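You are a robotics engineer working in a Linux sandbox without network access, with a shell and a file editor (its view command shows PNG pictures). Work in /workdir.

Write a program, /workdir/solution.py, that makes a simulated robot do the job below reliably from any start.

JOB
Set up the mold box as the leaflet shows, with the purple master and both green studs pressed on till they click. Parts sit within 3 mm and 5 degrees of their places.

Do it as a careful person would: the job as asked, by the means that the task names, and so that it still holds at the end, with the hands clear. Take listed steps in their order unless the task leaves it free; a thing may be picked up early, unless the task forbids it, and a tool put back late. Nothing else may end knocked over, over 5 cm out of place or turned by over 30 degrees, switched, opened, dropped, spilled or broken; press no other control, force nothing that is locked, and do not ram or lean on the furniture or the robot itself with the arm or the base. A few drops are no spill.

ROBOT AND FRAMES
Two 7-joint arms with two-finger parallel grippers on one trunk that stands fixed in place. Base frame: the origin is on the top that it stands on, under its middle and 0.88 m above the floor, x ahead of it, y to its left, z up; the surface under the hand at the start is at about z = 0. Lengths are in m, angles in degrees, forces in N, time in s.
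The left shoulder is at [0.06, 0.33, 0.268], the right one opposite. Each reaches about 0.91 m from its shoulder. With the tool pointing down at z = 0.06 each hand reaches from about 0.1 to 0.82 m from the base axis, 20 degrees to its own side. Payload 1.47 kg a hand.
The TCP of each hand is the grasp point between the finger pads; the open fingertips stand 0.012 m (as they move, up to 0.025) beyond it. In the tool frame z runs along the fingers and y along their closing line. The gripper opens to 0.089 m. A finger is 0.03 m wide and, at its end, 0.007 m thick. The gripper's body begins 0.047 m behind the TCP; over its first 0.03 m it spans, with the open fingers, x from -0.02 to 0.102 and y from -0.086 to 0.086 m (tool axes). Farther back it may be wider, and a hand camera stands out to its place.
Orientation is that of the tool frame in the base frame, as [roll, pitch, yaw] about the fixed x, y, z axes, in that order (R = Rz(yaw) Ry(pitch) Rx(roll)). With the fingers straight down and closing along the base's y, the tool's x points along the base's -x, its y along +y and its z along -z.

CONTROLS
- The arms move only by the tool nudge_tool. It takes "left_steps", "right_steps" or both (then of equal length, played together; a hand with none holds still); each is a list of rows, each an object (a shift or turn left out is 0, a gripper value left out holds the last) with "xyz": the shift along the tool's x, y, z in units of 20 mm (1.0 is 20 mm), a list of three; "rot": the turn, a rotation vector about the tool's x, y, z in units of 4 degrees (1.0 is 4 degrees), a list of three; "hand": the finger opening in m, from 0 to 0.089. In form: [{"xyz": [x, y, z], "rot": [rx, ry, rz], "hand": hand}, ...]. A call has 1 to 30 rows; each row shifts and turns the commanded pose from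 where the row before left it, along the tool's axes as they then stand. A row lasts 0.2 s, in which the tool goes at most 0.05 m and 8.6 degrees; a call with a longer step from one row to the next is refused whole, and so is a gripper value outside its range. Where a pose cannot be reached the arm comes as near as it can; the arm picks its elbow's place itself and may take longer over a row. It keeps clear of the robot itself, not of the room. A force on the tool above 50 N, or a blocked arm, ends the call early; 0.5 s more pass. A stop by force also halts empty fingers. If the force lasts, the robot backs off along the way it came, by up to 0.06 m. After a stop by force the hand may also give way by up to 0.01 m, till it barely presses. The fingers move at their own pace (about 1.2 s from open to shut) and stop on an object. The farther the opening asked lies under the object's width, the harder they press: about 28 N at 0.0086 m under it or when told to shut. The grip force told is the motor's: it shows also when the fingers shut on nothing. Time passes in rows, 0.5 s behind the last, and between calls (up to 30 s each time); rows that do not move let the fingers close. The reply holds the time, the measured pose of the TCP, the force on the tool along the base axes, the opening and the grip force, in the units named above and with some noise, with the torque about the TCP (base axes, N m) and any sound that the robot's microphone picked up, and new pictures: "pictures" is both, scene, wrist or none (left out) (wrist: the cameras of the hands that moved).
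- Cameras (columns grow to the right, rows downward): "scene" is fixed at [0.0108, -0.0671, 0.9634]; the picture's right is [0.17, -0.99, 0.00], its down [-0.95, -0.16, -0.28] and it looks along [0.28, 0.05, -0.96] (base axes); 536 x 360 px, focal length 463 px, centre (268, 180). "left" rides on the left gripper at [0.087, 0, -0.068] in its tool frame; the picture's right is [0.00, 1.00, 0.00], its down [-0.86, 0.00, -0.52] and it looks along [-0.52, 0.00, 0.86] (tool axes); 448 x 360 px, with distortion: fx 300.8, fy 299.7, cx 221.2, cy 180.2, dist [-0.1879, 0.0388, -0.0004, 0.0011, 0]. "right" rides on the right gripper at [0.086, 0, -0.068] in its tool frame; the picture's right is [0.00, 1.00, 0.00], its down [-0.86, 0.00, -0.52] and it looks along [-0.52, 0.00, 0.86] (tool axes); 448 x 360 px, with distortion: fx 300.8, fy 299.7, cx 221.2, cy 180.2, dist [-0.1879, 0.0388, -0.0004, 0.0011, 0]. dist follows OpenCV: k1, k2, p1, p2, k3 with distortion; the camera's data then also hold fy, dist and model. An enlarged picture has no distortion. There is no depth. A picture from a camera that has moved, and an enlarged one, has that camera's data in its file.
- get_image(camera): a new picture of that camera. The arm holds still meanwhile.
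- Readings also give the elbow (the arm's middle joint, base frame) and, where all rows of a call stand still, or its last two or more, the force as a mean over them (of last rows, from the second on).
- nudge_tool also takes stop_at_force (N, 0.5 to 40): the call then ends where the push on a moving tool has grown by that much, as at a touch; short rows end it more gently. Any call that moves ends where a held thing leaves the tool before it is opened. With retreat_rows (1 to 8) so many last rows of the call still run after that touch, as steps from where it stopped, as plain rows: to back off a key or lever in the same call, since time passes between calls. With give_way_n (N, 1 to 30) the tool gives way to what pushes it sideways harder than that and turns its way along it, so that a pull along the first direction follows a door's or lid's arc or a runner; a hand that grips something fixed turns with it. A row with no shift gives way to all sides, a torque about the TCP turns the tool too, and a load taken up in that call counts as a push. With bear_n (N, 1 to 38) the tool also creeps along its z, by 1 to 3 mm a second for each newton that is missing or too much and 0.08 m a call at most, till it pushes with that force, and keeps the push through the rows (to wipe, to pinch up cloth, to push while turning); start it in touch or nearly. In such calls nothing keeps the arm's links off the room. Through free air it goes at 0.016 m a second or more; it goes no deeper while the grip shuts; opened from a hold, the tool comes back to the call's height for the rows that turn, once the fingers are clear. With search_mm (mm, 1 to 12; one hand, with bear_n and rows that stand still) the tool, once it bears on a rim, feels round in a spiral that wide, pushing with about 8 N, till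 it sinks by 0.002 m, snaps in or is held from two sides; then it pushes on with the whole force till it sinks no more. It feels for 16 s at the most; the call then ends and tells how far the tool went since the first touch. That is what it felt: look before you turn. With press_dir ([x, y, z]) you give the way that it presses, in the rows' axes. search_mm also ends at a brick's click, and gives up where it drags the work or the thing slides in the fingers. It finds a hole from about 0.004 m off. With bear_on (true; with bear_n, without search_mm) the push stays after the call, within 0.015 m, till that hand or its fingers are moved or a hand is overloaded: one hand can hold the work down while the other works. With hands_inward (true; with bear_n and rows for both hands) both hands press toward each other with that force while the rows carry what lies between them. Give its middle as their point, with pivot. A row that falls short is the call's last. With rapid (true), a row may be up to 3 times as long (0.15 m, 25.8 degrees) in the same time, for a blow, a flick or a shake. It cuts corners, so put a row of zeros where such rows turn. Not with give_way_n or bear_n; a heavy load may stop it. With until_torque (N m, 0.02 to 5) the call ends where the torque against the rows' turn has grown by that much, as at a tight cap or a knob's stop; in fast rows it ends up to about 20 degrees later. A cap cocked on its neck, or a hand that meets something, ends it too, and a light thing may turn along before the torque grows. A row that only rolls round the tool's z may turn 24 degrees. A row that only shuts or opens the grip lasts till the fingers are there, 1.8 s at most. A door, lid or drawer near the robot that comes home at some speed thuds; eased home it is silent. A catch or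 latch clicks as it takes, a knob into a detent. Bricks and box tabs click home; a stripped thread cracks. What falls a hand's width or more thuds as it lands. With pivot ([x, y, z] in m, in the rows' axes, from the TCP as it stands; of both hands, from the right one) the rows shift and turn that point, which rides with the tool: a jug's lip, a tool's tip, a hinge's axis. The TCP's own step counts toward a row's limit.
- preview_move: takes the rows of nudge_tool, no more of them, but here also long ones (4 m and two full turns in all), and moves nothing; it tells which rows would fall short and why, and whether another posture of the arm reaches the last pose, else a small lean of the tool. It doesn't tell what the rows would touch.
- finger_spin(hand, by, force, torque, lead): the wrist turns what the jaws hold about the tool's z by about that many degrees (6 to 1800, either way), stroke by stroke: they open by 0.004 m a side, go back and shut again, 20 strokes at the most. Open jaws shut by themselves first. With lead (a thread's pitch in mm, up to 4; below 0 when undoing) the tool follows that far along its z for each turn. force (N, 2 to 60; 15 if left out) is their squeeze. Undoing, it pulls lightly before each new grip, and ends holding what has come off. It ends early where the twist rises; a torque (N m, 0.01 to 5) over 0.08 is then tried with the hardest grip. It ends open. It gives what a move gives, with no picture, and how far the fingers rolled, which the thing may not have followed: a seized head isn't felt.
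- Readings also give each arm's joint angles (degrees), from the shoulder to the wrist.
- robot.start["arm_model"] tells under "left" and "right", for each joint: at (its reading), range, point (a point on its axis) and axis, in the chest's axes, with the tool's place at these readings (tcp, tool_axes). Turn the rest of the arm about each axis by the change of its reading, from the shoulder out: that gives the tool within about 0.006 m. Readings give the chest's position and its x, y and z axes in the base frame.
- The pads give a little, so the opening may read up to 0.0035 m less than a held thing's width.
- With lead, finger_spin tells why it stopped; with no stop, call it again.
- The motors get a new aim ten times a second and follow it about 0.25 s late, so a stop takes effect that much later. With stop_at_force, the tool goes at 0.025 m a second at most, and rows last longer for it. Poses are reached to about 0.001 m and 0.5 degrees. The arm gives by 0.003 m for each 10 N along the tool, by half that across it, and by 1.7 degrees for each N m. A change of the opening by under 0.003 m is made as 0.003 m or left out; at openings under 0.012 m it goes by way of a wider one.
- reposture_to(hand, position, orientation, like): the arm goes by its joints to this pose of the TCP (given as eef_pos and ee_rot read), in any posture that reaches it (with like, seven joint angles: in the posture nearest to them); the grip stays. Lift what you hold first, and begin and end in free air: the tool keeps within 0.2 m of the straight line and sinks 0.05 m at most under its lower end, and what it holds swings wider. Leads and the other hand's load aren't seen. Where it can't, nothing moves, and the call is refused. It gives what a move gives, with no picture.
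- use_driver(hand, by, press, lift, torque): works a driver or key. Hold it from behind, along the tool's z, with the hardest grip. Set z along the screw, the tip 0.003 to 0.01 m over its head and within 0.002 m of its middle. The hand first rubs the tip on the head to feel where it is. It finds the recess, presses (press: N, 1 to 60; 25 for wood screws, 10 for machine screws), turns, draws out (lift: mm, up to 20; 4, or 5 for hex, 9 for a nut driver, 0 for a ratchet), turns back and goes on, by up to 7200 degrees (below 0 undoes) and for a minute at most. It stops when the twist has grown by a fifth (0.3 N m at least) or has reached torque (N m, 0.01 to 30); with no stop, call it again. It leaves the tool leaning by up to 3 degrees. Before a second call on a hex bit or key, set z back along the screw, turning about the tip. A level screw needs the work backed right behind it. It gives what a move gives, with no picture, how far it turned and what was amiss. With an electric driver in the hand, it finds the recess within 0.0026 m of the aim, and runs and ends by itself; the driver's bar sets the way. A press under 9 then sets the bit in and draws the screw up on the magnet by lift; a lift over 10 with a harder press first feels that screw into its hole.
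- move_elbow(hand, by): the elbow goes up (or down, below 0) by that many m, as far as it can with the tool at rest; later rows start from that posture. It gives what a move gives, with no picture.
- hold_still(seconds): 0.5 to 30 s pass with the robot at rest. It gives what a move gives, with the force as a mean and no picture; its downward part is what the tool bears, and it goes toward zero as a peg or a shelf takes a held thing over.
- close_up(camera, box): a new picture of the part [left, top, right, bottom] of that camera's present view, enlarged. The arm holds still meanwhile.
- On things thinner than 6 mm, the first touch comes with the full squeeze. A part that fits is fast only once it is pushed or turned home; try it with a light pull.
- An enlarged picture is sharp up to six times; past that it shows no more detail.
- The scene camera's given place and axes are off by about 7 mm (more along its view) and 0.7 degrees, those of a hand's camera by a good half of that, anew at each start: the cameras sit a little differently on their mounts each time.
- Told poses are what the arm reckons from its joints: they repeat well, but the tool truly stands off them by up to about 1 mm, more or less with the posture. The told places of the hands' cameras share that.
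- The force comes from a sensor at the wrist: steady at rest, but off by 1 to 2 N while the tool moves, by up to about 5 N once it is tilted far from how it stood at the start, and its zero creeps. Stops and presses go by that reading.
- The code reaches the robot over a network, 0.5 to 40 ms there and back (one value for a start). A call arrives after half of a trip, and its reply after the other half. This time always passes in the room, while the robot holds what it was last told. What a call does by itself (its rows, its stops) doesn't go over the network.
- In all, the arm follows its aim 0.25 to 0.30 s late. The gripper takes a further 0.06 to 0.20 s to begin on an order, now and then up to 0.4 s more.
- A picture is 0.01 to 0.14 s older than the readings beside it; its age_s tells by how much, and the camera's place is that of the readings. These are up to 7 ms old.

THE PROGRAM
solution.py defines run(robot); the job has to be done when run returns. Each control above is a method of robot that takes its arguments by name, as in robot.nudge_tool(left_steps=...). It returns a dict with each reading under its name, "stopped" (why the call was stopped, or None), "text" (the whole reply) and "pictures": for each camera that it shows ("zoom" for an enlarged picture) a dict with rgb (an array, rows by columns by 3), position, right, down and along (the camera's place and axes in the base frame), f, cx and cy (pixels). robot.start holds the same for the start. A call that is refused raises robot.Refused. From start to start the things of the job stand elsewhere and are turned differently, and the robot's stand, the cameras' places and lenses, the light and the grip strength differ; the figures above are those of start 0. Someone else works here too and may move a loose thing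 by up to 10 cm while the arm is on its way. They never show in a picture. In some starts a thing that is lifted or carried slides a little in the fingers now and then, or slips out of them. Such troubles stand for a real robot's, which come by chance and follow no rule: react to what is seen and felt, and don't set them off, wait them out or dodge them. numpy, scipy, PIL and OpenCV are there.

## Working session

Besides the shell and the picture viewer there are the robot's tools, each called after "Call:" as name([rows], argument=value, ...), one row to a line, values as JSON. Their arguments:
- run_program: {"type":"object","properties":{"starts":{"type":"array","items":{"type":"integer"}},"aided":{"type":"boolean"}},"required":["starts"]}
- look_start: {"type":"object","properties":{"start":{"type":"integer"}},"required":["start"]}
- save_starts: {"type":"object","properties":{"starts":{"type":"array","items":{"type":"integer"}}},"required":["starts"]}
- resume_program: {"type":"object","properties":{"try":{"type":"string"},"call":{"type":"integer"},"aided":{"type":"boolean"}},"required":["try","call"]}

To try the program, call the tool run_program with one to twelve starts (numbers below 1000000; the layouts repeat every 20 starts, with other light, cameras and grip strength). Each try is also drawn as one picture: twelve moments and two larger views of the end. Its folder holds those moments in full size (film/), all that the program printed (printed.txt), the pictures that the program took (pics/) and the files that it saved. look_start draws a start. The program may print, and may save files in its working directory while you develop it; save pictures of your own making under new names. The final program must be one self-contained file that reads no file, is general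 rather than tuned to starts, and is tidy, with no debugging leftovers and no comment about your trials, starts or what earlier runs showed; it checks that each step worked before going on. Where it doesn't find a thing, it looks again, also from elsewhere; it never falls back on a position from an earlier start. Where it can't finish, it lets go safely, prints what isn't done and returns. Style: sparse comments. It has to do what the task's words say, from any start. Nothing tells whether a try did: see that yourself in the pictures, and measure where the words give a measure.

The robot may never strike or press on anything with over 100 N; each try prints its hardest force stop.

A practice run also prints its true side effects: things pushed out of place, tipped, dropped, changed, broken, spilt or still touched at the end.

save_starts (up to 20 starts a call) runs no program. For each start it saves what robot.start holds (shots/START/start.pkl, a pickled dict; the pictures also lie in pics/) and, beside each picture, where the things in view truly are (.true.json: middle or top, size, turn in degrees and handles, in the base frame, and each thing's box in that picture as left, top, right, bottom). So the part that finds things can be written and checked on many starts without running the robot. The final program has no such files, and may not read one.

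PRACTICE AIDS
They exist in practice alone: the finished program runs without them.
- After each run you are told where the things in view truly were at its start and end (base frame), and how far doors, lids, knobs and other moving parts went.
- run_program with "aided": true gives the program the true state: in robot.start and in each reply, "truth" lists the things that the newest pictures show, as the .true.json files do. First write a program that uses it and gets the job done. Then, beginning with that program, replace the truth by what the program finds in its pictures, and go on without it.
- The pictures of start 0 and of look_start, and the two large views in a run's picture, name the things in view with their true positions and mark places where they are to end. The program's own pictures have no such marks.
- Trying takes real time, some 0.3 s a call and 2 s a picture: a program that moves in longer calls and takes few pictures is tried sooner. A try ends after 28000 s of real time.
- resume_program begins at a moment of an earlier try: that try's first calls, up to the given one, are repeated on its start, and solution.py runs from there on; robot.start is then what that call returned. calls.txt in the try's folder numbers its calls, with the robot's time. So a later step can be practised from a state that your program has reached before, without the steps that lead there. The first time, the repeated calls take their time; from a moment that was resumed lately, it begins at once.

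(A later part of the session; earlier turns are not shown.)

```bash
cd /workdir/dev; wc -l src/*; cat src/1_geometry.py src/2_arm.py
```

```text
  227 src/1_geometry.py
  268 src/2_arm.py
  274 src/3_vision.py
  264 src/4_bench.py
  289 src/5_job.py
 1322 total
"""Sets up the mold box: master, both studs, blue walls, orange walls, in the leaflet's order."""
import contextlib
import itertools
import math

import cv2
import numpy as np
from scipy.optimize import least_squares
from scipy.sparse.csgraph import dijkstra
from scipy.spatial.transform import Rotation

BOARD_HALF = np.array([0.1, 0.29])
BOARD_TOP = 0.009
BASE_HALF = 0.066
BASE_HEIGHT = 0.018
GROOVE_DEPTH = 0.006
PIN_HEIGHT = 0.008
CLUTTER_TOP = 0.078
HALF = {'master': (0.019, 0.019, 0.014), 'stud': (0.007, 0.007, 0.009),
        'blue': (0.06, 0.003, 0.027), 'orange': (0.06, 0.003, 0.027)}
COUNT = {'master': 1, 'stud': 2, 'blue': 2, 'orange': 2}
WALLS = ('blue', 'orange')
NAMES = {'master': 'master', 'stud': 'stud', 'blue': 'blue wall', 'orange': 'orange wall'}
TIP_HEIGHT = {'master': 0.012, 'stud': 0.0025, 'blue': 0.03, 'orange': 0.03}
RINGS = [(0, 0)] + [(r * math.cos(a), r * math.sin(a)) for r, n in ((0.001, 6), (0.002, 10))
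                    for a in np.linspace(0, 2 * np.pi, n, endpoint=False)]
# In the base's frame: origin in the middle of its top, x toward a blue dot.
DOTS = np.array([[0.055, 0, 0], [0, 0.055, 0], [-0.055, 0, 0], [0, -0.055, 0]])
STUD_PINS = ((0.025, -0.025), (-0.025, 0.025))
GROOVES = {'blue': ((0.04, 0, 90), (-0.04, 0, 90)), 'orange': ((0, 0.04, 0), (0, -0.04, 0))}
CAMERA = np.array([0.087, 0, -0.068])
SIGHT_ANGLE = 24


class Setback(Exception):
    """A step went wrong and may be tried again."""


class Unreachable(Setback):
    """No safe posture or way was found; nothing has moved."""


class Slipped(Setback):
    def __init__(self, part):
        super().__init__(f'the {NAMES[part.kind]} slipped out of the fingers')
        self.part = part


class GiveUp(Exception):
    """The job cannot be finished."""


def turn(axis, degrees):
    return Rotation.from_euler(axis, degrees, degrees=True).as_matrix()


def pose(p=(0, 0, 0), R=np.eye(3)):
    T = np.eye(4)
    T[:3, :3], T[:3, 3] = R, p
    return T


def level(x, y, z, yaw=0.0):
    return pose((x, y, z), turn('z', yaw))


def nudged(values):
    return pose(values[:3], Rotation.from_rotvec(values[3:]).as_matrix())


def moved(T, shift):
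    return pose(T[:3, 3] + shift, T[:3, :3])


def at_height(T, z):
    return pose((T[0, 3], T[1, 3], z), T[:3, :3])


def carry(T, points):
    return np.asarray(points) @ T[:3, :3].T + T[:3, 3]


def azimuth(v):
    return math.degrees(math.atan2(v[1], v[0]))


def tilt_of(T):
    return math.degrees(math.acos(np.clip(T[2, 2], -1, 1)))


def wrap(degrees, period=360):
    return (degrees + period / 2) % period - period / 2


def tool_at(point, heading, tilt=0.0, offset=(0, 0, 0)):
    """Tool pose that has `offset` at `point`; the camera faces `heading` and rises with `tilt`."""
    R = turn('z', heading + 180) @ turn('y', tilt) @ np.diag([-1.0, 1.0, -1.0])
    return pose(np.asarray(point) - R @ offset, R)


def tip_reach(opening):
    return -0.0299 + math.sqrt(0.055 ** 2 - (opening / 2 - 0.009) ** 2)


def finger_spheres(opening):
    tip, side, rows = tip_reach(opening), opening / 2, []
    for back, r, n in ((0.0035, 0.0035, 5), (0.011, 0.005, 4), (0.02, 0.006, 3), (0.03, 0.007, 3), (0.04, 0.009, 2)):
        rows += [(x, side + r, tip - back, r) for x in np.linspace(r - 0.015, 0.015 - r, n)]
    for x in (-0.007, 0.007):
        rows += [(x, side + 0.013, tip - 0.048, 0.012), (x, side + 0.024, tip - 0.061, 0.013),
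                 (x, 0.6 * side + 0.035, -0.065, 0.016)]
    return np.vstack([rows, np.multiply(rows, [1, -1, 1, 1])])


BODY_SPHERES = np.array([[0, 0.022, -0.077, 0.031], [0, -0.022, -0.077, 0.031], [0, 0, -0.115, 0.048],
                         [-0.035, 0, -0.1, 0.028], [0.088, 0, -0.075, 0.028], [0.055, 0, -0.1, 0.025]])


def solid(T, half, rounding=0.0):
    return T, np.array(half, float), rounding


def block(frame, x, y, z):
    low, high = np.transpose([x, y, z])
    return solid(frame @ pose((low + high) / 2), (high - low) / 2)


def post(x, y, top, radius):
    return solid(pose((x, y, top / 2)), (radius, radius, top / 2), radius)


def distance(solids, points):
    """Signed distance from each point to the nearest of some boxes with rounded upright edges."""
    if not solids:
        return np.ones(points.shape[:-1])
    frames, half, rounding = (np.array(column) for column in zip(*solids))
    axes = frames[:, :3, :3]
    local = (points.reshape(-1, 3) @ np.hstack(axes)).reshape(-1, len(solids), 3)
    q = np.abs(local - np.einsum('sj,sjk->sk', frames[:, :3, 3], axes)) - half
    x, y, z = q[..., 0] + rounding, q[..., 1] + rounding, q[..., 2]
    side = np.hypot(np.maximum(x, 0), np.maximum(y, 0)) + np.minimum(np.maximum(x, y), 0) - rounding
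    d = np.hypot(np.maximum(side, 0), np.maximum(z, 0)) + np.minimum(np.maximum(side, z), 0)
    return d.min(1).reshape(points.shape[:-1])


STAND = [post(0, 0, 1.2, 0.03), post(0, 0, 0.07, 0.057), block(pose(), (0, 0.062), (-0.022, 0.022), (0, 0.125)),
         block(pose(), (-0.1, 0.1), (-0.13, 0.13), (0.78, 1.2)), post(0.06, 0.33, 0.25, 0.066), post(0.06, -0.33, 0.25, 0.066)]


def room_solids(board):
    """Keep-out zones for the leaflet, the machines and the walls round the board."""
    here = pose((board[0, 3], board[1, 3], 0))
    leaflet = here @ pose((0.115, -0.07, 0), turn('y', 36))
    return [block(leaflet, (0, 0.2), (-0.235, 0.235), (0, 0.335)),
            solid(here @ pose((0.183, 0.22, 0)), (0.073, 0.077, 0.072), 0.045),
            solid(here @ pose((0.183, 0.22, 0)), (0.046, 0.05, 0.096), 0.035),
            block(here, (0.04, 0.27), (-0.58, -0.297), (0, 0.103)),
            block(here, (0.005, 0.1), (-0.5, -0.36), (0, 0.04)),
            block(here, (0.0, 0.3), (0.35, 0.6), (0, 0.05)),
            block(here, (0.03, 0.3), (0.38, 0.6), (0, 0.395)),
            block(here, (0.225, 1), (-2, 2), (0.42, 2)),
            block(here, (-1, 1), (0.522, 1), (-1, 2)), block(here, (0.385, 1), (-2, 2), (-1, 2))]


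def outline_points(kind):
    """Points whose convex hull is the part, about its middle, with z toward its top."""
    x, y, z = HALF[kind]
    if kind in WALLS:
        return np.array(list(itertools.product((-x, x), (-y, y), (-z, z))))
    edge = 0.005
    arc = np.linspace(0, np.pi / 2, 7)
    rings = [(x, -z)] + list(zip(x - edge + edge * np.cos(arc), z - edge + edge * np.sin(arc)))
    around = np.linspace(0, 2 * np.pi, 40, endpoint=False)
    return np.array([(r * math.cos(a), r * math.sin(a), h) for r, h in rings for a in around])


OUTLINES = {kind: outline_points(kind) for kind in HALF}


class Part:
    def __init__(self, kind, T):
        self.kind, self.T, self.seat = kind, T, None

    @property
    def p(self):
        return self.T[:3, 3]

    @property
    def bottom(self):
        return carry(self.T, OUTLINES[self.kind])[:, 2].min()

    def solid(self):
        return solid(self.T, HALF[self.kind], 0 if self.kind in WALLS else HALF[self.kind][0])

    def spheres(self):
        if self.kind in WALLS:
            return np.array([(x, 0, z, 0.009) for x in np.linspace(-0.053, 0.053, 6) for z in (-0.02, 0.02)])
        return np.array([(0, 0, 0, 1.15 * max(HALF[self.kind]))])


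def footing(part):
    """How far the part is from resting on the table, the board, the base or the seated master."""
    top = BOARD_TOP + BASE_HEIGHT
    return min((z - part.bottom for z in (0, BOARD_TOP, top, top + 2 * HALF['master'][2])), key=abs)


def settled(part):
    """A measured pose, with the tilt and height that the part's support leaves it."""
    tilt, toward = tilt_of(part.T), azimuth(part.T[:3, 2])
    for plain in (0, 90, 180):
        if abs(tilt - plain) < 9:
            tilt = plain
    rested = Part(part.kind, pose(part.p, turn('yz', (tilt, toward))))
    miss = footing(rested)
    return moved(rested.T, (0, 0, miss if abs(miss) < 0.003 else 0))


def between_pads(kind, T):
    """A part's pose in the tool's frame once the pads have centred and squared it."""
    axis = T[:3, 1] if kind in WALLS else T[:3, 2]
    if kind in WALLS or abs(axis[1]) > 0.7:
        wanted = np.array([0, np.sign(axis[1]), 0])
    else:
        wanted = axis * (1, 0, 1) / math.hypot(axis[0], axis[2])
    return pose(T[:3, 3] * (1, 0, 1), Rotation.from_rotvec(np.cross(axis, wanted)).as_matrix() @ T[:3, :3])


def spin(axis, angles):
    K = np.cross(np.eye(3), axis)
    return np.eye(3) + np.sin(angles)[:, None, None] * K + (1 - np.cos(angles))[:, None, None] * (K @ K)


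class Chain:
    """Kinematics of one arm, for many postures at once."""
    PLAIN = np.radians([[-110, -84, -120, 20, -136, -2, -180], [150, 90, 120, 177, 136, 165, 180]])

    def __init__(self, model, chest):
        self.at = np.radians(model['at'])
        low, high = np.radians(model['range']).T
        self.low, self.high = np.maximum(low, self.PLAIN[0]), np.minimum(high, self.PLAIN[1])
        self.points = carry(chest, model['point'])
        self.axes = np.array(model['axis']) @ chest[:3, :3].T
        self.axes /= np.linalg.norm(self.axes, axis=1, keepdims=True)
        self.tool = chest @ pose(model['tcp'], Rotation.from_matrix(np.transpose(model['tool_axes'])).as_matrix())

    def forward(self, q):
        R, t = np.eye(3)[None], np.zeros((len(q), 3))
        points, axes = np.empty((2, len(q), 7, 3))
        for i in range(7):
            points[:, i], axes[:, i] = R @ self.points[i] + t, R @ self.axes[i]
            R = R @ spin(self.axes[i], q[:, i] - self.at[i])
            t = points[:, i] - R @ self.points[i]
        T = np.tile(np.eye(4), (len(q), 1, 1))
        T[:, :3, :3], T[:, :3, 3] = R, t
        return points, axes, T @ self.tool

    def solve(self, q, goal, rounds):
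        """Postures near q that reach the goals, and how freely the tool can move there (below 0: not reached)."""
        for _ in range(rounds):
            points, axes, T = self.forward(q)
            twist = Rotation.from_matrix(goal[:, :3, :3] @ T[:, :3, :3].transpose(0, 2, 1)).as_rotvec()
            error = np.hstack([goal[:, :3, 3] - T[:, :3, 3], 0.2 * twist])
            J = np.concatenate([np.cross(axes, T[:, None, :3, 3] - points), 0.2 * axes], 2)
            gram = J.transpose(0, 2, 1) @ J
            step = (J @ np.linalg.solve(gram + 1e-4 * np.eye(6), error[..., None]))[..., 0]
            q = q + step / np.maximum(1, np.abs(step).max(1, keepdims=True) / 0.5)
        ease = np.sqrt(np.abs(np.linalg.eigvalsh(gram)[:, 0]))
        return q, np.where(np.linalg.norm(error, axis=1) < 5e-4, ease, -1)

    def margin(self, q):
        return np.degrees(np.minimum(q - self.low, self.high - q).min(1))

    def spheres(self, q, tool_spheres):
        """Centres and radii of spheres that cover the arm: three for the upper arm, ten more, then the tool's."""
        P, A, T = self.forward(q)
        shoulder, elbow, wrist = P[:, 1], P[:, 3], P[:, 4]
        along = A[:, 4] * np.sign(np.sum(A[:, 4] * (wrist - elbow), 1, keepdims=True))
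        links = [(shoulder + t * (P[:, 2] - shoulder), 0.062) for t in (0, 0.33, 0.66, 1)]
        links += [(elbow, 0.078), ((elbow + wrist - 0.2 * along) / 2, 0.062), (wrist, 0.062)]
        links += [(wrist - d * along, 0.052) for d in (0.2, 0.135, 0.07)]
        links += [(T[:, :3, 3] - d * T[:, :3, 2], 0.05) for d in (0.16, 0.2, 0.245)]
        tool = tool_spheres[:, :3] @ T[:, :3, :3].transpose(0, 2, 1) + T[:, None, :3, 3]
        centres = np.concatenate([np.stack([c for c, _ in links], 1), tool], 1)
        return centres, np.r_[[r for _, r in links], tool_spheres[:, 3]]


class Link:
    """The line to the robot; keeps the newest readings and counts the parts heard to click home."""

    def __init__(self, robot):
        self.robot, self.readings, self.clicks = robot, robot.start, 0

    def call(self, name, **arguments):
        try:
            reply = getattr(self.robot, name)(**arguments)
        except self.robot.Refused as refusal:
            raise Unreachable(f'{name} was refused: {refusal}') from None
        if 'left_eef_pos' in reply:
            self.readings = reply
        heard = str(reply.get('heard'))
        self.clicks += heard.count('snap') - heard.count('pop')
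        return reply


class Arm:
    SEEDS = np.radians([[-30, -50, -60, 70, -120, 10, -170], [110, 50, 60, 165, 120, 110, 170]])
    REST = np.radians([0, -30, 0, 108, 0, 112, -150])

    def __init__(self, link, side):
        start = link.readings
        chest = pose(start['chest position'], Rotation.from_matrix(np.transpose(start['chest axes'])).as_matrix())
        self.link, self.side, self.chain = link, side, Chain(start['arm_model'][side], chest)
        self.aim = self.pose
        self.mount, self.gains, self.calibrated = pose(), None, False
        self.held, self.in_hand = None, None
        self.other = None
        self.random = np.random.default_rng(1)

    def reading(self, name):
        return self.link.readings[f'{self.side}_{name}']

    @property
    def pose(self):
        return pose(self.reading('eef_pos'), turn('xyz', self.reading('ee_rot')))

    @property
    def joints(self):
        return np.radians(self.reading('joint angles'))

    @property
    def opening(self):
        return self.reading('grip_width')

    def command(self, name, **arguments):
        reply = self.link.call(name, **arguments)
        if self.held and ('left the tool' in (reply['stopped'] or '') or self.opening < 0.002):
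            part, self.held, self.aim = self.held, None, self.pose
            raise Slipped(part)
        return reply

    def nudge(self, rows, **options):
        return self.command('nudge_tool', **{f'{self.side}_steps': rows}, **options)

    def tool_spheres(self, opening=None):
        rows = [BODY_SPHERES, finger_spheres(self.opening if opening is None else opening)]
        if self.held:
            load = self.held.spheres()
            rows.append(np.c_[carry(self.in_hand, load[:, :3]), load[:, 3]])
        return np.vstack(rows)

    def clearance(self, q, solids, tool_spheres, other_q):
        centres, radii = self.chain.spheres(q, tool_spheres)
        others, other_radii = self.other.chain.spheres(other_q[None], self.other.tool_spheres()[::3])
        room = distance(solids, centres[:, 2:]) - radii[2:]
        across = np.linalg.norm(centres[:, :, None] - others[0], axis=-1) - radii[:, None] - other_radii - 0.01
        own = np.linalg.norm(centres[:, 10:, None] - centres[:, None, :3], axis=-1) - radii[10:, None] - radii[:3]
        return np.minimum.reduce([room.min(1), across.min((1, 2)), own.min((1, 2)) + 0.01])

    def postures(self, paths, solids, other_q, tries=14):
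        """For each path of tool poses, the best posture to begin it in and that posture's merit."""
        goals = np.repeat(np.array(paths), tries, 0)
        seeds = self.random.uniform(*self.SEEDS, (len(goals), 7))
        seeds[::tries] = self.joints
        first, _ = self.chain.solve(seeds, goals[:, 0], 25)
        middle = (self.chain.low + self.chain.high) / 2
        q = first = (first - middle + np.pi) % (2 * np.pi) - np.pi + middle
        gap, margin, ease = np.full((3, len(q)), [[0.035], [25.0], [0.06]])
        for i in range(goals.shape[1]):
            q, freedom = self.chain.solve(q, goals[:, i], 6)
            gap = np.minimum(gap, self.clearance(q, solids, BODY_SPHERES, other_q))
            margin, ease = np.minimum(margin, self.chain.margin(q)), np.minimum(ease, freedom)
        merit = gap / 0.035 + margin / 50 + ease / 0.12 - 0.08 * np.linalg.norm(first - self.joints, axis=1)
        merit -= 0.5 * np.maximum(0, np.abs(first[:, 2]) - 1.2) + 0.5 * np.maximum(0, np.abs(first[:, 0] - 0.7) - 1.3)
        merit = np.where((gap > 0.003) & (margin > 6) & (ease > 0.015), merit, -np.inf).reshape(len(paths), tries)
        best = merit.argmax(1) + tries * np.arange(len(paths))
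        return first[best], merit.max(1)

    def route(self, goal, solids):
        """Postures to pass through, from a lazily checked random road map."""
        start, tool_spheres = self.joints, self.tool_spheres()

        def gap(q):
            return self.clearance(q, solids, tool_spheres, self.other.joints)

        need = min(0.015, gap(np.array([start, goal])).min() - 0.003)
        between = np.linspace(start, goal, 5).repeat(4, 0)
        higher = self.chain.forward(between)[2]
        higher[:, 2, 3] = np.maximum(higher[:, 2, 3], higher[[0, -1], 2, 3].min()) + np.tile([0.012, 0.03, 0.07, 0.14], 5)
        raised = self.chain.solve(between, higher, 8)[0]
        for count, spread in ((0, 0), (60, 0.25), (120, 0.5), (200, 0.9)):
            nodes = start + self.random.random((count, 1)) * (goal - start) + self.random.normal(0, spread, (count, 7))
            nodes = np.vstack([raised, nodes])
            nodes = np.vstack([start, goal, nodes[(self.chain.margin(nodes) > 8) & (gap(nodes) > need + 0.004)]])
            cost = np.linalg.norm((nodes[:, None] - nodes) * [1.5, 2, 1.5, 1.5, 1, 1, 0.5], axis=-1) + 0.2
            checked = set()
            for _ in range(150):
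                before = dijkstra(cost, indices=1, return_predecessors=True)[1]
                if before[0] < 0:
                    break
                way = [0]
                while way[-1] != 1:
                    way.append(before[way[-1]])
                for a, b in zip(way, way[1:]):
                    steps = 3 + int(np.abs(nodes[a] - nodes[b]).max() / 0.06)
                    if (a, b) not in checked and gap(np.linspace(nodes[a], nodes[b], steps)).min() < need:
                        cost[a, b] = cost[b, a] = np.inf
                        break
                    checked.add((a, b))
                else:
                    return nodes[way]
        raise Unreachable(f'no free way for the {self.side} arm')

    def travel(self, goal, solids, T=None):
        way = self.route(goal, solids)
        stops = []
        for a, b in zip(way, way[1:]):
            legs = 1 + int(np.max(np.abs(b - a) / np.radians([45, 35, 45, 45, 70, 60, 130])))
            stops += list(np.linspace(a, b, legs + 1)[1:])
        poses = self.chain.forward(np.array(stops))[2]
        if T is not None:
            poses[-1] = T
        for q, target in zip(stops, poses):
            angles = Rotation.from_matrix(target[:3, :3]).as_euler('xyz', degrees=True)
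            reply = self.command('reposture_to', hand=self.side, position=target[:3, 3].tolist(),
                                 orientation=angles.tolist(), like=np.degrees(q).tolist())
            self.aim = self.pose if reply['stopped'] else target
            if reply['stopped'] or np.abs(self.joints - q).max() > 0.6:
                raise Setback(f"the {self.side} arm did not get there: {reply['stopped']}")

    def slide(self, T, step=0.03, stop=None):
        """Straight move. With `stop` it ends at a touch of that force, and tells whether it did."""
        while True:
            start = self.aim
            shift = T[:3, 3] - start[:3, 3]
            twist = Rotation.from_matrix(start[:3, :3].T @ T[:3, :3]).as_rotvec()
            count = max(1, math.ceil(np.linalg.norm(shift) / step), math.ceil(np.linalg.norm(twist) / 0.12))
            rows, aim = [], start
            for _ in range(min(count, 30)):
                local = aim[:3, :3].T @ shift / count
                rows.append({'xyz': (local / 0.02).tolist(), 'rot': (np.degrees(twist) / count / 4).tolist()})
                aim = aim @ nudged(np.r_[local, twist / count])
            reply = self.nudge(rows, stop_at_force=stop) if stop else self.nudge(rows)
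            self.aim = aim
            if reply['stopped']:
                if not stop or 'force' not in reply['stopped']:
                    self.aim = self.pose
                    raise Setback(f"the {self.side} hand was stopped: {reply['stopped']}")
                done = (self.pose[:3, 3] - start[:3, 3]) @ shift / max(shift @ shift, 1e-9)
                self.aim = moved(aim, start[:3, 3] + done * shift - aim[:3, 3])
                return True
            if count <= 30:
                return False

    def go(self, T, step=0.03, stop=None):
        """Straight move that has to arrive."""
        touched = self.slide(T, step, stop)
        miss = T[:3, 3] - self.pose[:3, 3]
        if not touched and 0.0015 < np.linalg.norm(miss) < 0.015:
            self.aim = moved(self.aim, -miss)
            touched = self.slide(T, step, stop)
        if touched or np.linalg.norm(T[:3, 3] - self.pose[:3, 3]) > 0.004:
            raise Setback(f'the {self.side} hand ' + ('met something on its way' if touched else 'fell short'))

    def rise(self, z, step=0.03):
        if self.aim[2, 3] < z:
            self.slide(at_height(self.aim, z), step)

    def grip(self, opening):
        self.nudge([{'hand': opening}])

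    def feel_for_hole(self):
        down = -self.aim[2, :3]
        self.nudge([{'xyz': [0, 0, 0]}] * 3, bear_n=8, search_mm=5, press_dir=down.tolist())
        self.aim = pose(self.pose[:3, 3], self.aim[:3, :3])

    def look(self, point=None, radius=None):
        """A picture of the hand's camera; with a point, enlarged round it."""
        if point is None:
            picture = self.link.call('get_image', camera=self.side)['pictures'][self.side]
        else:
            lens = self.link.robot.start['pictures'][self.side]
            height, width = lens['rgb'].shape[:2]
            eye = self.pose @ pose(CAMERA, turn('y', -31.2) @ turn('z', 90)) @ self.mount
            local = carry(np.linalg.inv(eye), point)
            u, v = Lens(lens).pixels(local[None])[0]
            half_v = np.clip(lens['f'] * radius / local[2], height / 12, height / 2)
            half_u = half_v * width / height
            u, v = np.clip(u, half_u, width - half_u), np.clip(v, half_v, height - half_v)
            box = [int(round(x)) for x in (u - half_u, v - half_v, u + half_u, v + half_v)]
            picture = self.link.call('close_up', camera=self.side, box=box)['pictures']['zoom']
        if self.gains is None:
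            self.gains = white_balance(picture['rgb'])
        return View(picture, self)
```

```bash
cd /workdir/dev; cat src/3_vision.py
```

```text
def white_balance(rgb):
    """Channel gains that make the table cloth grey."""
    pixels = cv2.blur(rgb, (3, 3)).reshape(-1, 3) + 1.0
    gains = np.ones(3)
    for limit in (0.3, 0.15, 0.1):
        shown = pixels * gains
        top = shown.max(1)
        pale = (1 - shown.min(1) / top < limit) & (top > np.median(top)) & (pixels.max(1) < 250)
        if pale.sum() > 500:
            white = np.median(pixels[pale] / pixels[pale].mean(1, keepdims=True), 0)
            gains = 1 / white
    return gains


def colour_mask(rgb, kind):
    r, g, b = np.moveaxis(np.log(rgb + 4), -1, 0)
    red, blue = r - g, b - g
    if kind == 'master':
        return (red + 0.55 * blue > 0.22) & (blue > 0.25 * red - 0.14) & (red > 0.12)
    if kind == 'stud':
        return (red + 0.5 * blue < -0.27) & (blue < 0.25 * red)
    if kind == 'blue':
        return (blue - 0.2 * red > 0.28) & (red < 0.02)
    if kind == 'orange':
        return (blue + 0.7 * np.maximum(red - 0.5, 0) < -0.64) & (red > 0.33)
    return (red > 0.1) & (red < 0.5) & (blue < -0.15) & (blue > -0.7)


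class Lens:
    def __init__(self, picture):
        f = picture['f']
        self.K = np.array([[f, 0, picture['cx'] - 0.5], [0, picture.get('fy', f), picture['cy'] - 0.5], [0, 0, 1]])
        self.dist = np.array(picture.get('dist', np.zeros(5)), float)

    def pixels(self, local):
        k1, k2, p1, p2, k3 = self.dist
        x, y = np.moveaxis(local[..., :2] / np.maximum(local[..., 2:], 1e-3), -1, 0)
        rr = x * x + y * y
        radial = 1 + rr * (k1 + rr * (k2 + rr * k3))
        bent = np.stack([x * radial + 2 * p1 * x * y + p2 * (rr + 2 * x * x),
                         y * radial + 2 * p2 * x * y + p1 * (rr + 2 * y * y)], -1)
        return bent * self.K[[0, 1], [0, 1]] + self.K[:2, 2]

    def rays(self, pixels):
        enough = (cv2.TERM_CRITERIA_COUNT, 20, 0)
        flat = cv2.undistortPointsIter(np.reshape(pixels, (-1, 1, 2)).astype(float), self.K, self.dist, None, None, enough)
        return np.c_[flat[:, 0], np.ones(len(flat))]


class View:
    """A hand camera's picture with its place in the room."""

    def __init__(self, picture, arm):
        self.arm, self.lens, self.tool = arm, Lens(picture), arm.pose
        self.rgb = cv2.GaussianBlur((picture['rgb'] * arm.gains).astype(np.float32), (0, 0), 0.7)
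        axes = np.transpose([picture['right'], picture['down'], picture['along']])
        self.told = pose(picture['position'], Rotation.from_matrix(axes).as_matrix())
        free = np.zeros(self.rgb.shape[:2], np.uint8)
        free[3:-3, 3:-3] = 1
        spheres = finger_spheres(arm.opening)
        local = carry(np.linalg.inv(self.T) @ self.tool, spheres[:, :3])
        for (u, v), size in zip(self.lens.pixels(local), self.lens.K[0, 0] * (spheres[:, 3] + 0.002) / local[:, 2]):
            cv2.circle(free, (int(np.clip(u, -9e3, 9e3)), int(np.clip(v, -9e3, 9e3))), int(size), 0, -1)
        self.free = free > 0

    @property
    def T(self):
        return self.told @ self.arm.mount

    @property
    def eye(self):
        return self.T[:3, 3]

    def pixels(self, points):
        return self.lens.pixels(carry(np.linalg.inv(self.T), points))

    def on_plane(self, pixels, z):
        rays = self.lens.rays(pixels) @ self.T[:3, :3].T
        return self.eye + rays * ((z - self.eye[2]) / np.minimum(rays[:, 2], -1e-3))[:, None]

    def lacks(self, part, others):
        """Whether the part's place is in plain sight and shows nothing of its colour."""
        corners = self.pixels(carry(part.T, OUTLINES[part.kind]))
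        left, top = np.maximum(corners.min(0) - 4, 0).astype(int)
        right, bottom = np.maximum(corners.max(0) + 5, 0).astype(int)
        window = np.s_[top:bottom, left:right]
        free = self.free[window]
        if not free.size or free.mean() < 0.97 or sight_gap(self.eye, part.p[None], others)[0] < 0.003:
            return False
        return colour_mask(self.rgb[window], part.kind).mean() < 0.03

    def blank_out(self, part):
        """Greys a part out, so that it cannot merge with another of its colour."""
        corners = self.pixels(carry(part.T, 1.12 * OUTLINES[part.kind]))
        if np.abs(corners).max() < 3000:
            cover = cv2.fillConvexPoly(np.zeros(self.free.shape, np.uint8), cv2.convexHull(corners.astype(np.int32)), 1)
            self.rgb[cover > 0] = 128
            self.free &= cv2.dilate(cover, np.ones((7, 7))) == 0

    def hole_shade(self, part):
        """How bright the middle of a round part's upper end is, against the ring about it."""
        up = part.T[:3, 2] * np.sign(part.T[2, 2])
        circle = np.array([(math.cos(a), math.sin(a), 0) for a in np.arange(0, 6.2, 0.26)])
        middle, ring = (self.pixels(part.p + HALF[part.kind][2] * up + r * circle).astype(np.float32)[None]
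                        for r in (0.0015, HALF[part.kind][0] * 0.3 + 0.0033))
        grey = self.rgb.max(-1)
        return np.median(cv2.remap(grey, middle, None, cv2.INTER_LINEAR)) / np.median(cv2.remap(grey, ring, None, cv2.INTER_LINEAR) + 1)

    def from_above(self, centre, half, cell):
        """The picture laid onto the level plane through `centre`; rows run along x."""
        x, y = (centre[i] + np.arange(-half[i], half[i], cell) for i in (0, 1))
        grid = np.stack(np.broadcast_arrays(x[:, None], y[None], centre[2]), -1)
        where = np.clip(self.pixels(grid), -10, 9e3).astype(np.float32)
        seen = cv2.remap(self.free.astype(np.uint8), where, None, cv2.INTER_NEAREST) > 0
        return cv2.remap(self.rgb, where, None, cv2.INTER_LINEAR), seen, grid

    def blobs(self, kind, z):
        """Patches of a part's colour as (place at height z, area in square metres, outline in pixels)."""
        mask = cv2.morphologyEx(colour_mask(self.rgb, kind).astype(np.uint8), cv2.MORPH_OPEN, np.ones((2, 2), np.uint8))
        found = []
        for contour in cv2.findContours(mask, cv2.RETR_EXTERNAL, cv2.CHAIN_APPROX_NONE)[0]:
            moments = cv2.moments(cv2.convexHull(contour))
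            if moments['m00'] > 12:
                place = self.on_plane([moments['m10'] / moments['m00'], moments['m01'] / moments['m00']], z)[0]
                scale = carry(np.linalg.inv(self.T), place)[2] / self.lens.K[0, 0]
                found.append((place, moments['m00'] * scale ** 2, contour[:, 0] - 0.5))
        return found

    def tangents(self, outline, place, others):
        """Planes (normal, offset, spread) through the camera that touch an outline where nothing hides it."""
        rays = self.lens.rays(outline)
        angles = np.radians(np.arange(3, 360, 7.5))
        ways = np.c_[np.cos(angles), np.sin(angles)]
        reach = ways @ rays[:, :2].T
        touch = reach.argmax(1)
        normals = np.c_[ways, -reach.max(1)] @ self.T[:3, :3].T
        normals /= np.linalg.norm(normals, axis=1, keepdims=True)
        u, v = np.round(outline[touch]).astype(int).T
        sights = rays[touch] @ self.T[:3, :3].T
        ends = self.eye + sights * (sights @ (place - self.eye) / np.sum(sights ** 2, 1))[:, None]
        usable = self.free[v, u] & (sight_gap(self.eye, ends, others) > 0.0015)
        spread = np.maximum(0.0004, np.linalg.norm(ends - self.eye, axis=1) / self.lens.K[0, 0])
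        return np.c_[normals, normals @ self.eye, spread][usable]


def sight_gap(eye, points, solids):
    """How near the lines of sight to some points pass the solids."""
    back = eye - points
    back /= np.linalg.norm(back, axis=1, keepdims=True)
    samples = points[:, None] + np.arange(0.006, 0.11, 0.003)[:, None] * back[:, None]
    return distance(solids, samples).min(1)


def fit_outline(kind, planes, place, slack):
    """Fits a pose place(x) to tangent planes; `slack` is the spread allowed for each x. Gives the pose and its misfit."""
    slack = np.array(slack)
    if kind in WALLS:
        # A wall's foot is hidden or tinted by what it stands in.
        corners = carry(place(0 * slack), OUTLINES[kind])
        planes = planes[corners[(planes[:, :3] @ corners.T).argmax(1), 2] > corners[:, 2].mean()]

    def misses(x):
        T = place(x * slack)
        return ((planes[:, :3] @ carry(T, OUTLINES[kind]).T).max(1) - planes[:, 3]) / planes[:, 4]

    x = np.zeros(len(slack))
    for loss in ('soft_l1', 'cauchy'):
        x = least_squares(lambda x: np.r_[misses(x), x], x, loss=loss, max_nfev=40).x
    return place(x * slack), float(np.mean(np.log1p(misses(x) ** 2)))


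def fit_round(kind, planes, centre, starts):
    """Best free pose of the master or a stud, from several starting directions of its axis."""
    fits = [fit_outline(kind, planes, lambda x, R=R: pose(centre + x[:3], R @ turn('xy', x[3:])),
                        (0.03, 0.03, 0.015, 60, 60)) for R in starts]
    return sorted(fits, key=lambda fit: fit[1] + 80 * min(0.004, abs(footing(Part(kind, fit[0])))))


def fit_wall(kind, view, outline, place):
    """Pose of a wall that stands on the board."""
    ground = view.on_plane(outline, place[2])[:, :2]
    along = azimuth(np.linalg.svd(ground - ground.mean(0), full_matrices=False)[2][0])
    planes = view.tangents(outline, place, [])
    if len(planes) < 40:
        return None, np.inf
    return fit_outline(kind, planes, lambda x: level(place[0] + x[0], place[1] + x[1], place[2], along + x[2]), (0.02, 0.02, 20))


def fit_board(views, otherwise=None):
    """Pose of the rectangle that covers the most wood."""
    cell, centre, half = 0.003, (0.27, 0.03, BOARD_TOP), (0.3, 0.55)
    layers = [view.from_above(centre, half, cell) for view in views]
    wood = sum(np.where(colour_mask(rgb, 'wood'), 1.0, -0.3) * seen for rgb, seen, _ in layers).astype(np.float32)
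    middle, best = (half[1] / cell, half[0] / cell), (0, None)
    for yaw in np.arange(-20, 20.1, 0.5):
        M = cv2.getRotationMatrix2D(middle, -yaw, 1)
        cover = cv2.blur(cv2.warpAffine(wood, M, wood.shape[::-1]), tuple(int(round(2 * h / cell)) for h in BOARD_HALF[::-1]))
        row, column = np.unravel_index(cover.argmax(), cover.shape)
        if cover[row, column] > best[0]:
            x, y = turn('z', yaw)[:2, :2] @ [row * cell - half[0], column * cell - half[1]] + centre[:2]
            best = cover[row, column], level(x, y, 0, yaw)
    return best[1] if best[0] > 0.25 else otherwise


def find_dots(view, centre, half):
    """The base's coloured dots near a point, as (0 for blue or 1 for orange, place, pixel)."""
    cell = 0.0005
    rgb, seen, grid = view.from_above(centre, (half, half), cell)
    blueness = (rgb[..., 2] - rgb[..., 0]) / (rgb.max(-1) + 10)
    radius = np.hypot(*np.mgrid[-18:19, -18:19]) * cell
    disc, ring = radius < 0.0038, (radius > 0.0068) & (radius < 0.009)

    def mean(image, kernel):
        return cv2.filter2D(image, -1, (kernel / kernel.sum()).astype(np.float32))

    around = mean(blueness, ring)
    unrest = np.sqrt(np.maximum(mean(blueness ** 2, ring) - around ** 2, 0))
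    plain = (np.abs(around) < 0.22) & (cv2.erode(seen.astype(np.uint8), (radius < 0.0065).astype(np.uint8)) > 0)
    dots = []
    for colour, sign in enumerate((1, -1)):
        contrast = sign * (mean(blueness, disc) - around)
        score = np.where(plain, contrast - 1.5 * unrest, 0)
        for row, column in np.argwhere((score > 0.08) & (score == cv2.dilate(score, np.ones((21, 21))))):
            if min(row, column, len(score) - 1 - row, len(score) - 1 - column) < 18:
                continue
            window = np.s_[row - 18:row + 19, column - 18:column + 19]
            share = sign * (blueness[window] - around[row, column]) / contrast[row, column]
            weight = np.clip(2 * share - 0.5, 0, 1) * (radius < 0.0072)
            r, g, b = rgb[window][disc].mean(0)
            if 0.72 < weight.sum() * cell ** 2 / (np.pi * 0.005 ** 2) < 1.4 and min(r, b) * 0.95 < g < max(r, b):
                place = np.average(grid[window].reshape(-1, 3), 0, weight.ravel())
                dots.append((colour, place, view.pixels(place)))
    return dots


def match_dots(dots, prior):
    """The base pose that explains the most dots, and {dot index: pixel}. Two dots only count near the prior."""
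    best = (1.0, None, None)
    for (i, a), (j, b) in itertools.permutations(itertools.product(range(4), dots), 2):
        seen, known = b[1] - a[1], DOTS[j] - DOTS[i]
        if i >= j or (i % 2, j % 2) != (a[0], b[0]) or abs(np.linalg.norm(seen) / np.linalg.norm(known) - 1) > 0.12:
            continue
        R = turn('z', azimuth(seen) - azimuth(known))
        T = pose((a[1] + b[1] - R @ (DOTS[i] + DOTS[j])) / 2, R)
        matched = {k: pixel for k, spot in enumerate(carry(T, DOTS)) for colour, place, pixel in dots
                   if colour == k % 2 and np.linalg.norm(place - spot) < 0.008}
        score = len(matched) - (1.5 if prior is None else min(1.5, np.linalg.norm(T[:2, 3] - prior[:2, 3]) / 0.012))
        if prior is not None and abs(wrap(azimuth(R[:, 0]) - azimuth(prior[:3, 0]))) > 90:
            continue
        if score > best[0]:
            best = score, T, matched
    return best[1:]


def fit_base(sightings, guess, mount=None):
    """Base pose from dots seen in some views; with a mount, the camera's true seat on the hand is fitted too."""
    slack = np.r_[0.05, 0.05, 0.002 if mount is None else 0.0003, 30, 0.003, 0.003, 0.007, [0.008] * 3]

    def unpack(x):
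        x = x * slack[:len(x)]
        return guess @ level(*x[:4]), None if mount is None else nudged(x[4:])

    def misses(x):
        base, seat = unpack(x)
        errors = []
        for view, matched in sightings:
            eye = view.T if seat is None else view.told @ seat
            local = carry(np.linalg.inv(eye) @ base, DOTS[list(matched)])
            off = view.lens.pixels(local) - list(matched.values())
            errors.append((off * local[:, 2:] / view.lens.K[0, 0]).ravel())
        return np.concatenate(errors)

    x = least_squares(lambda x: np.r_[np.arcsinh(misses(x) / 0.0003), x], np.zeros(4 if mount is None else 10)).x
    return *unpack(x), np.sqrt(np.mean(misses(x) ** 2))
```

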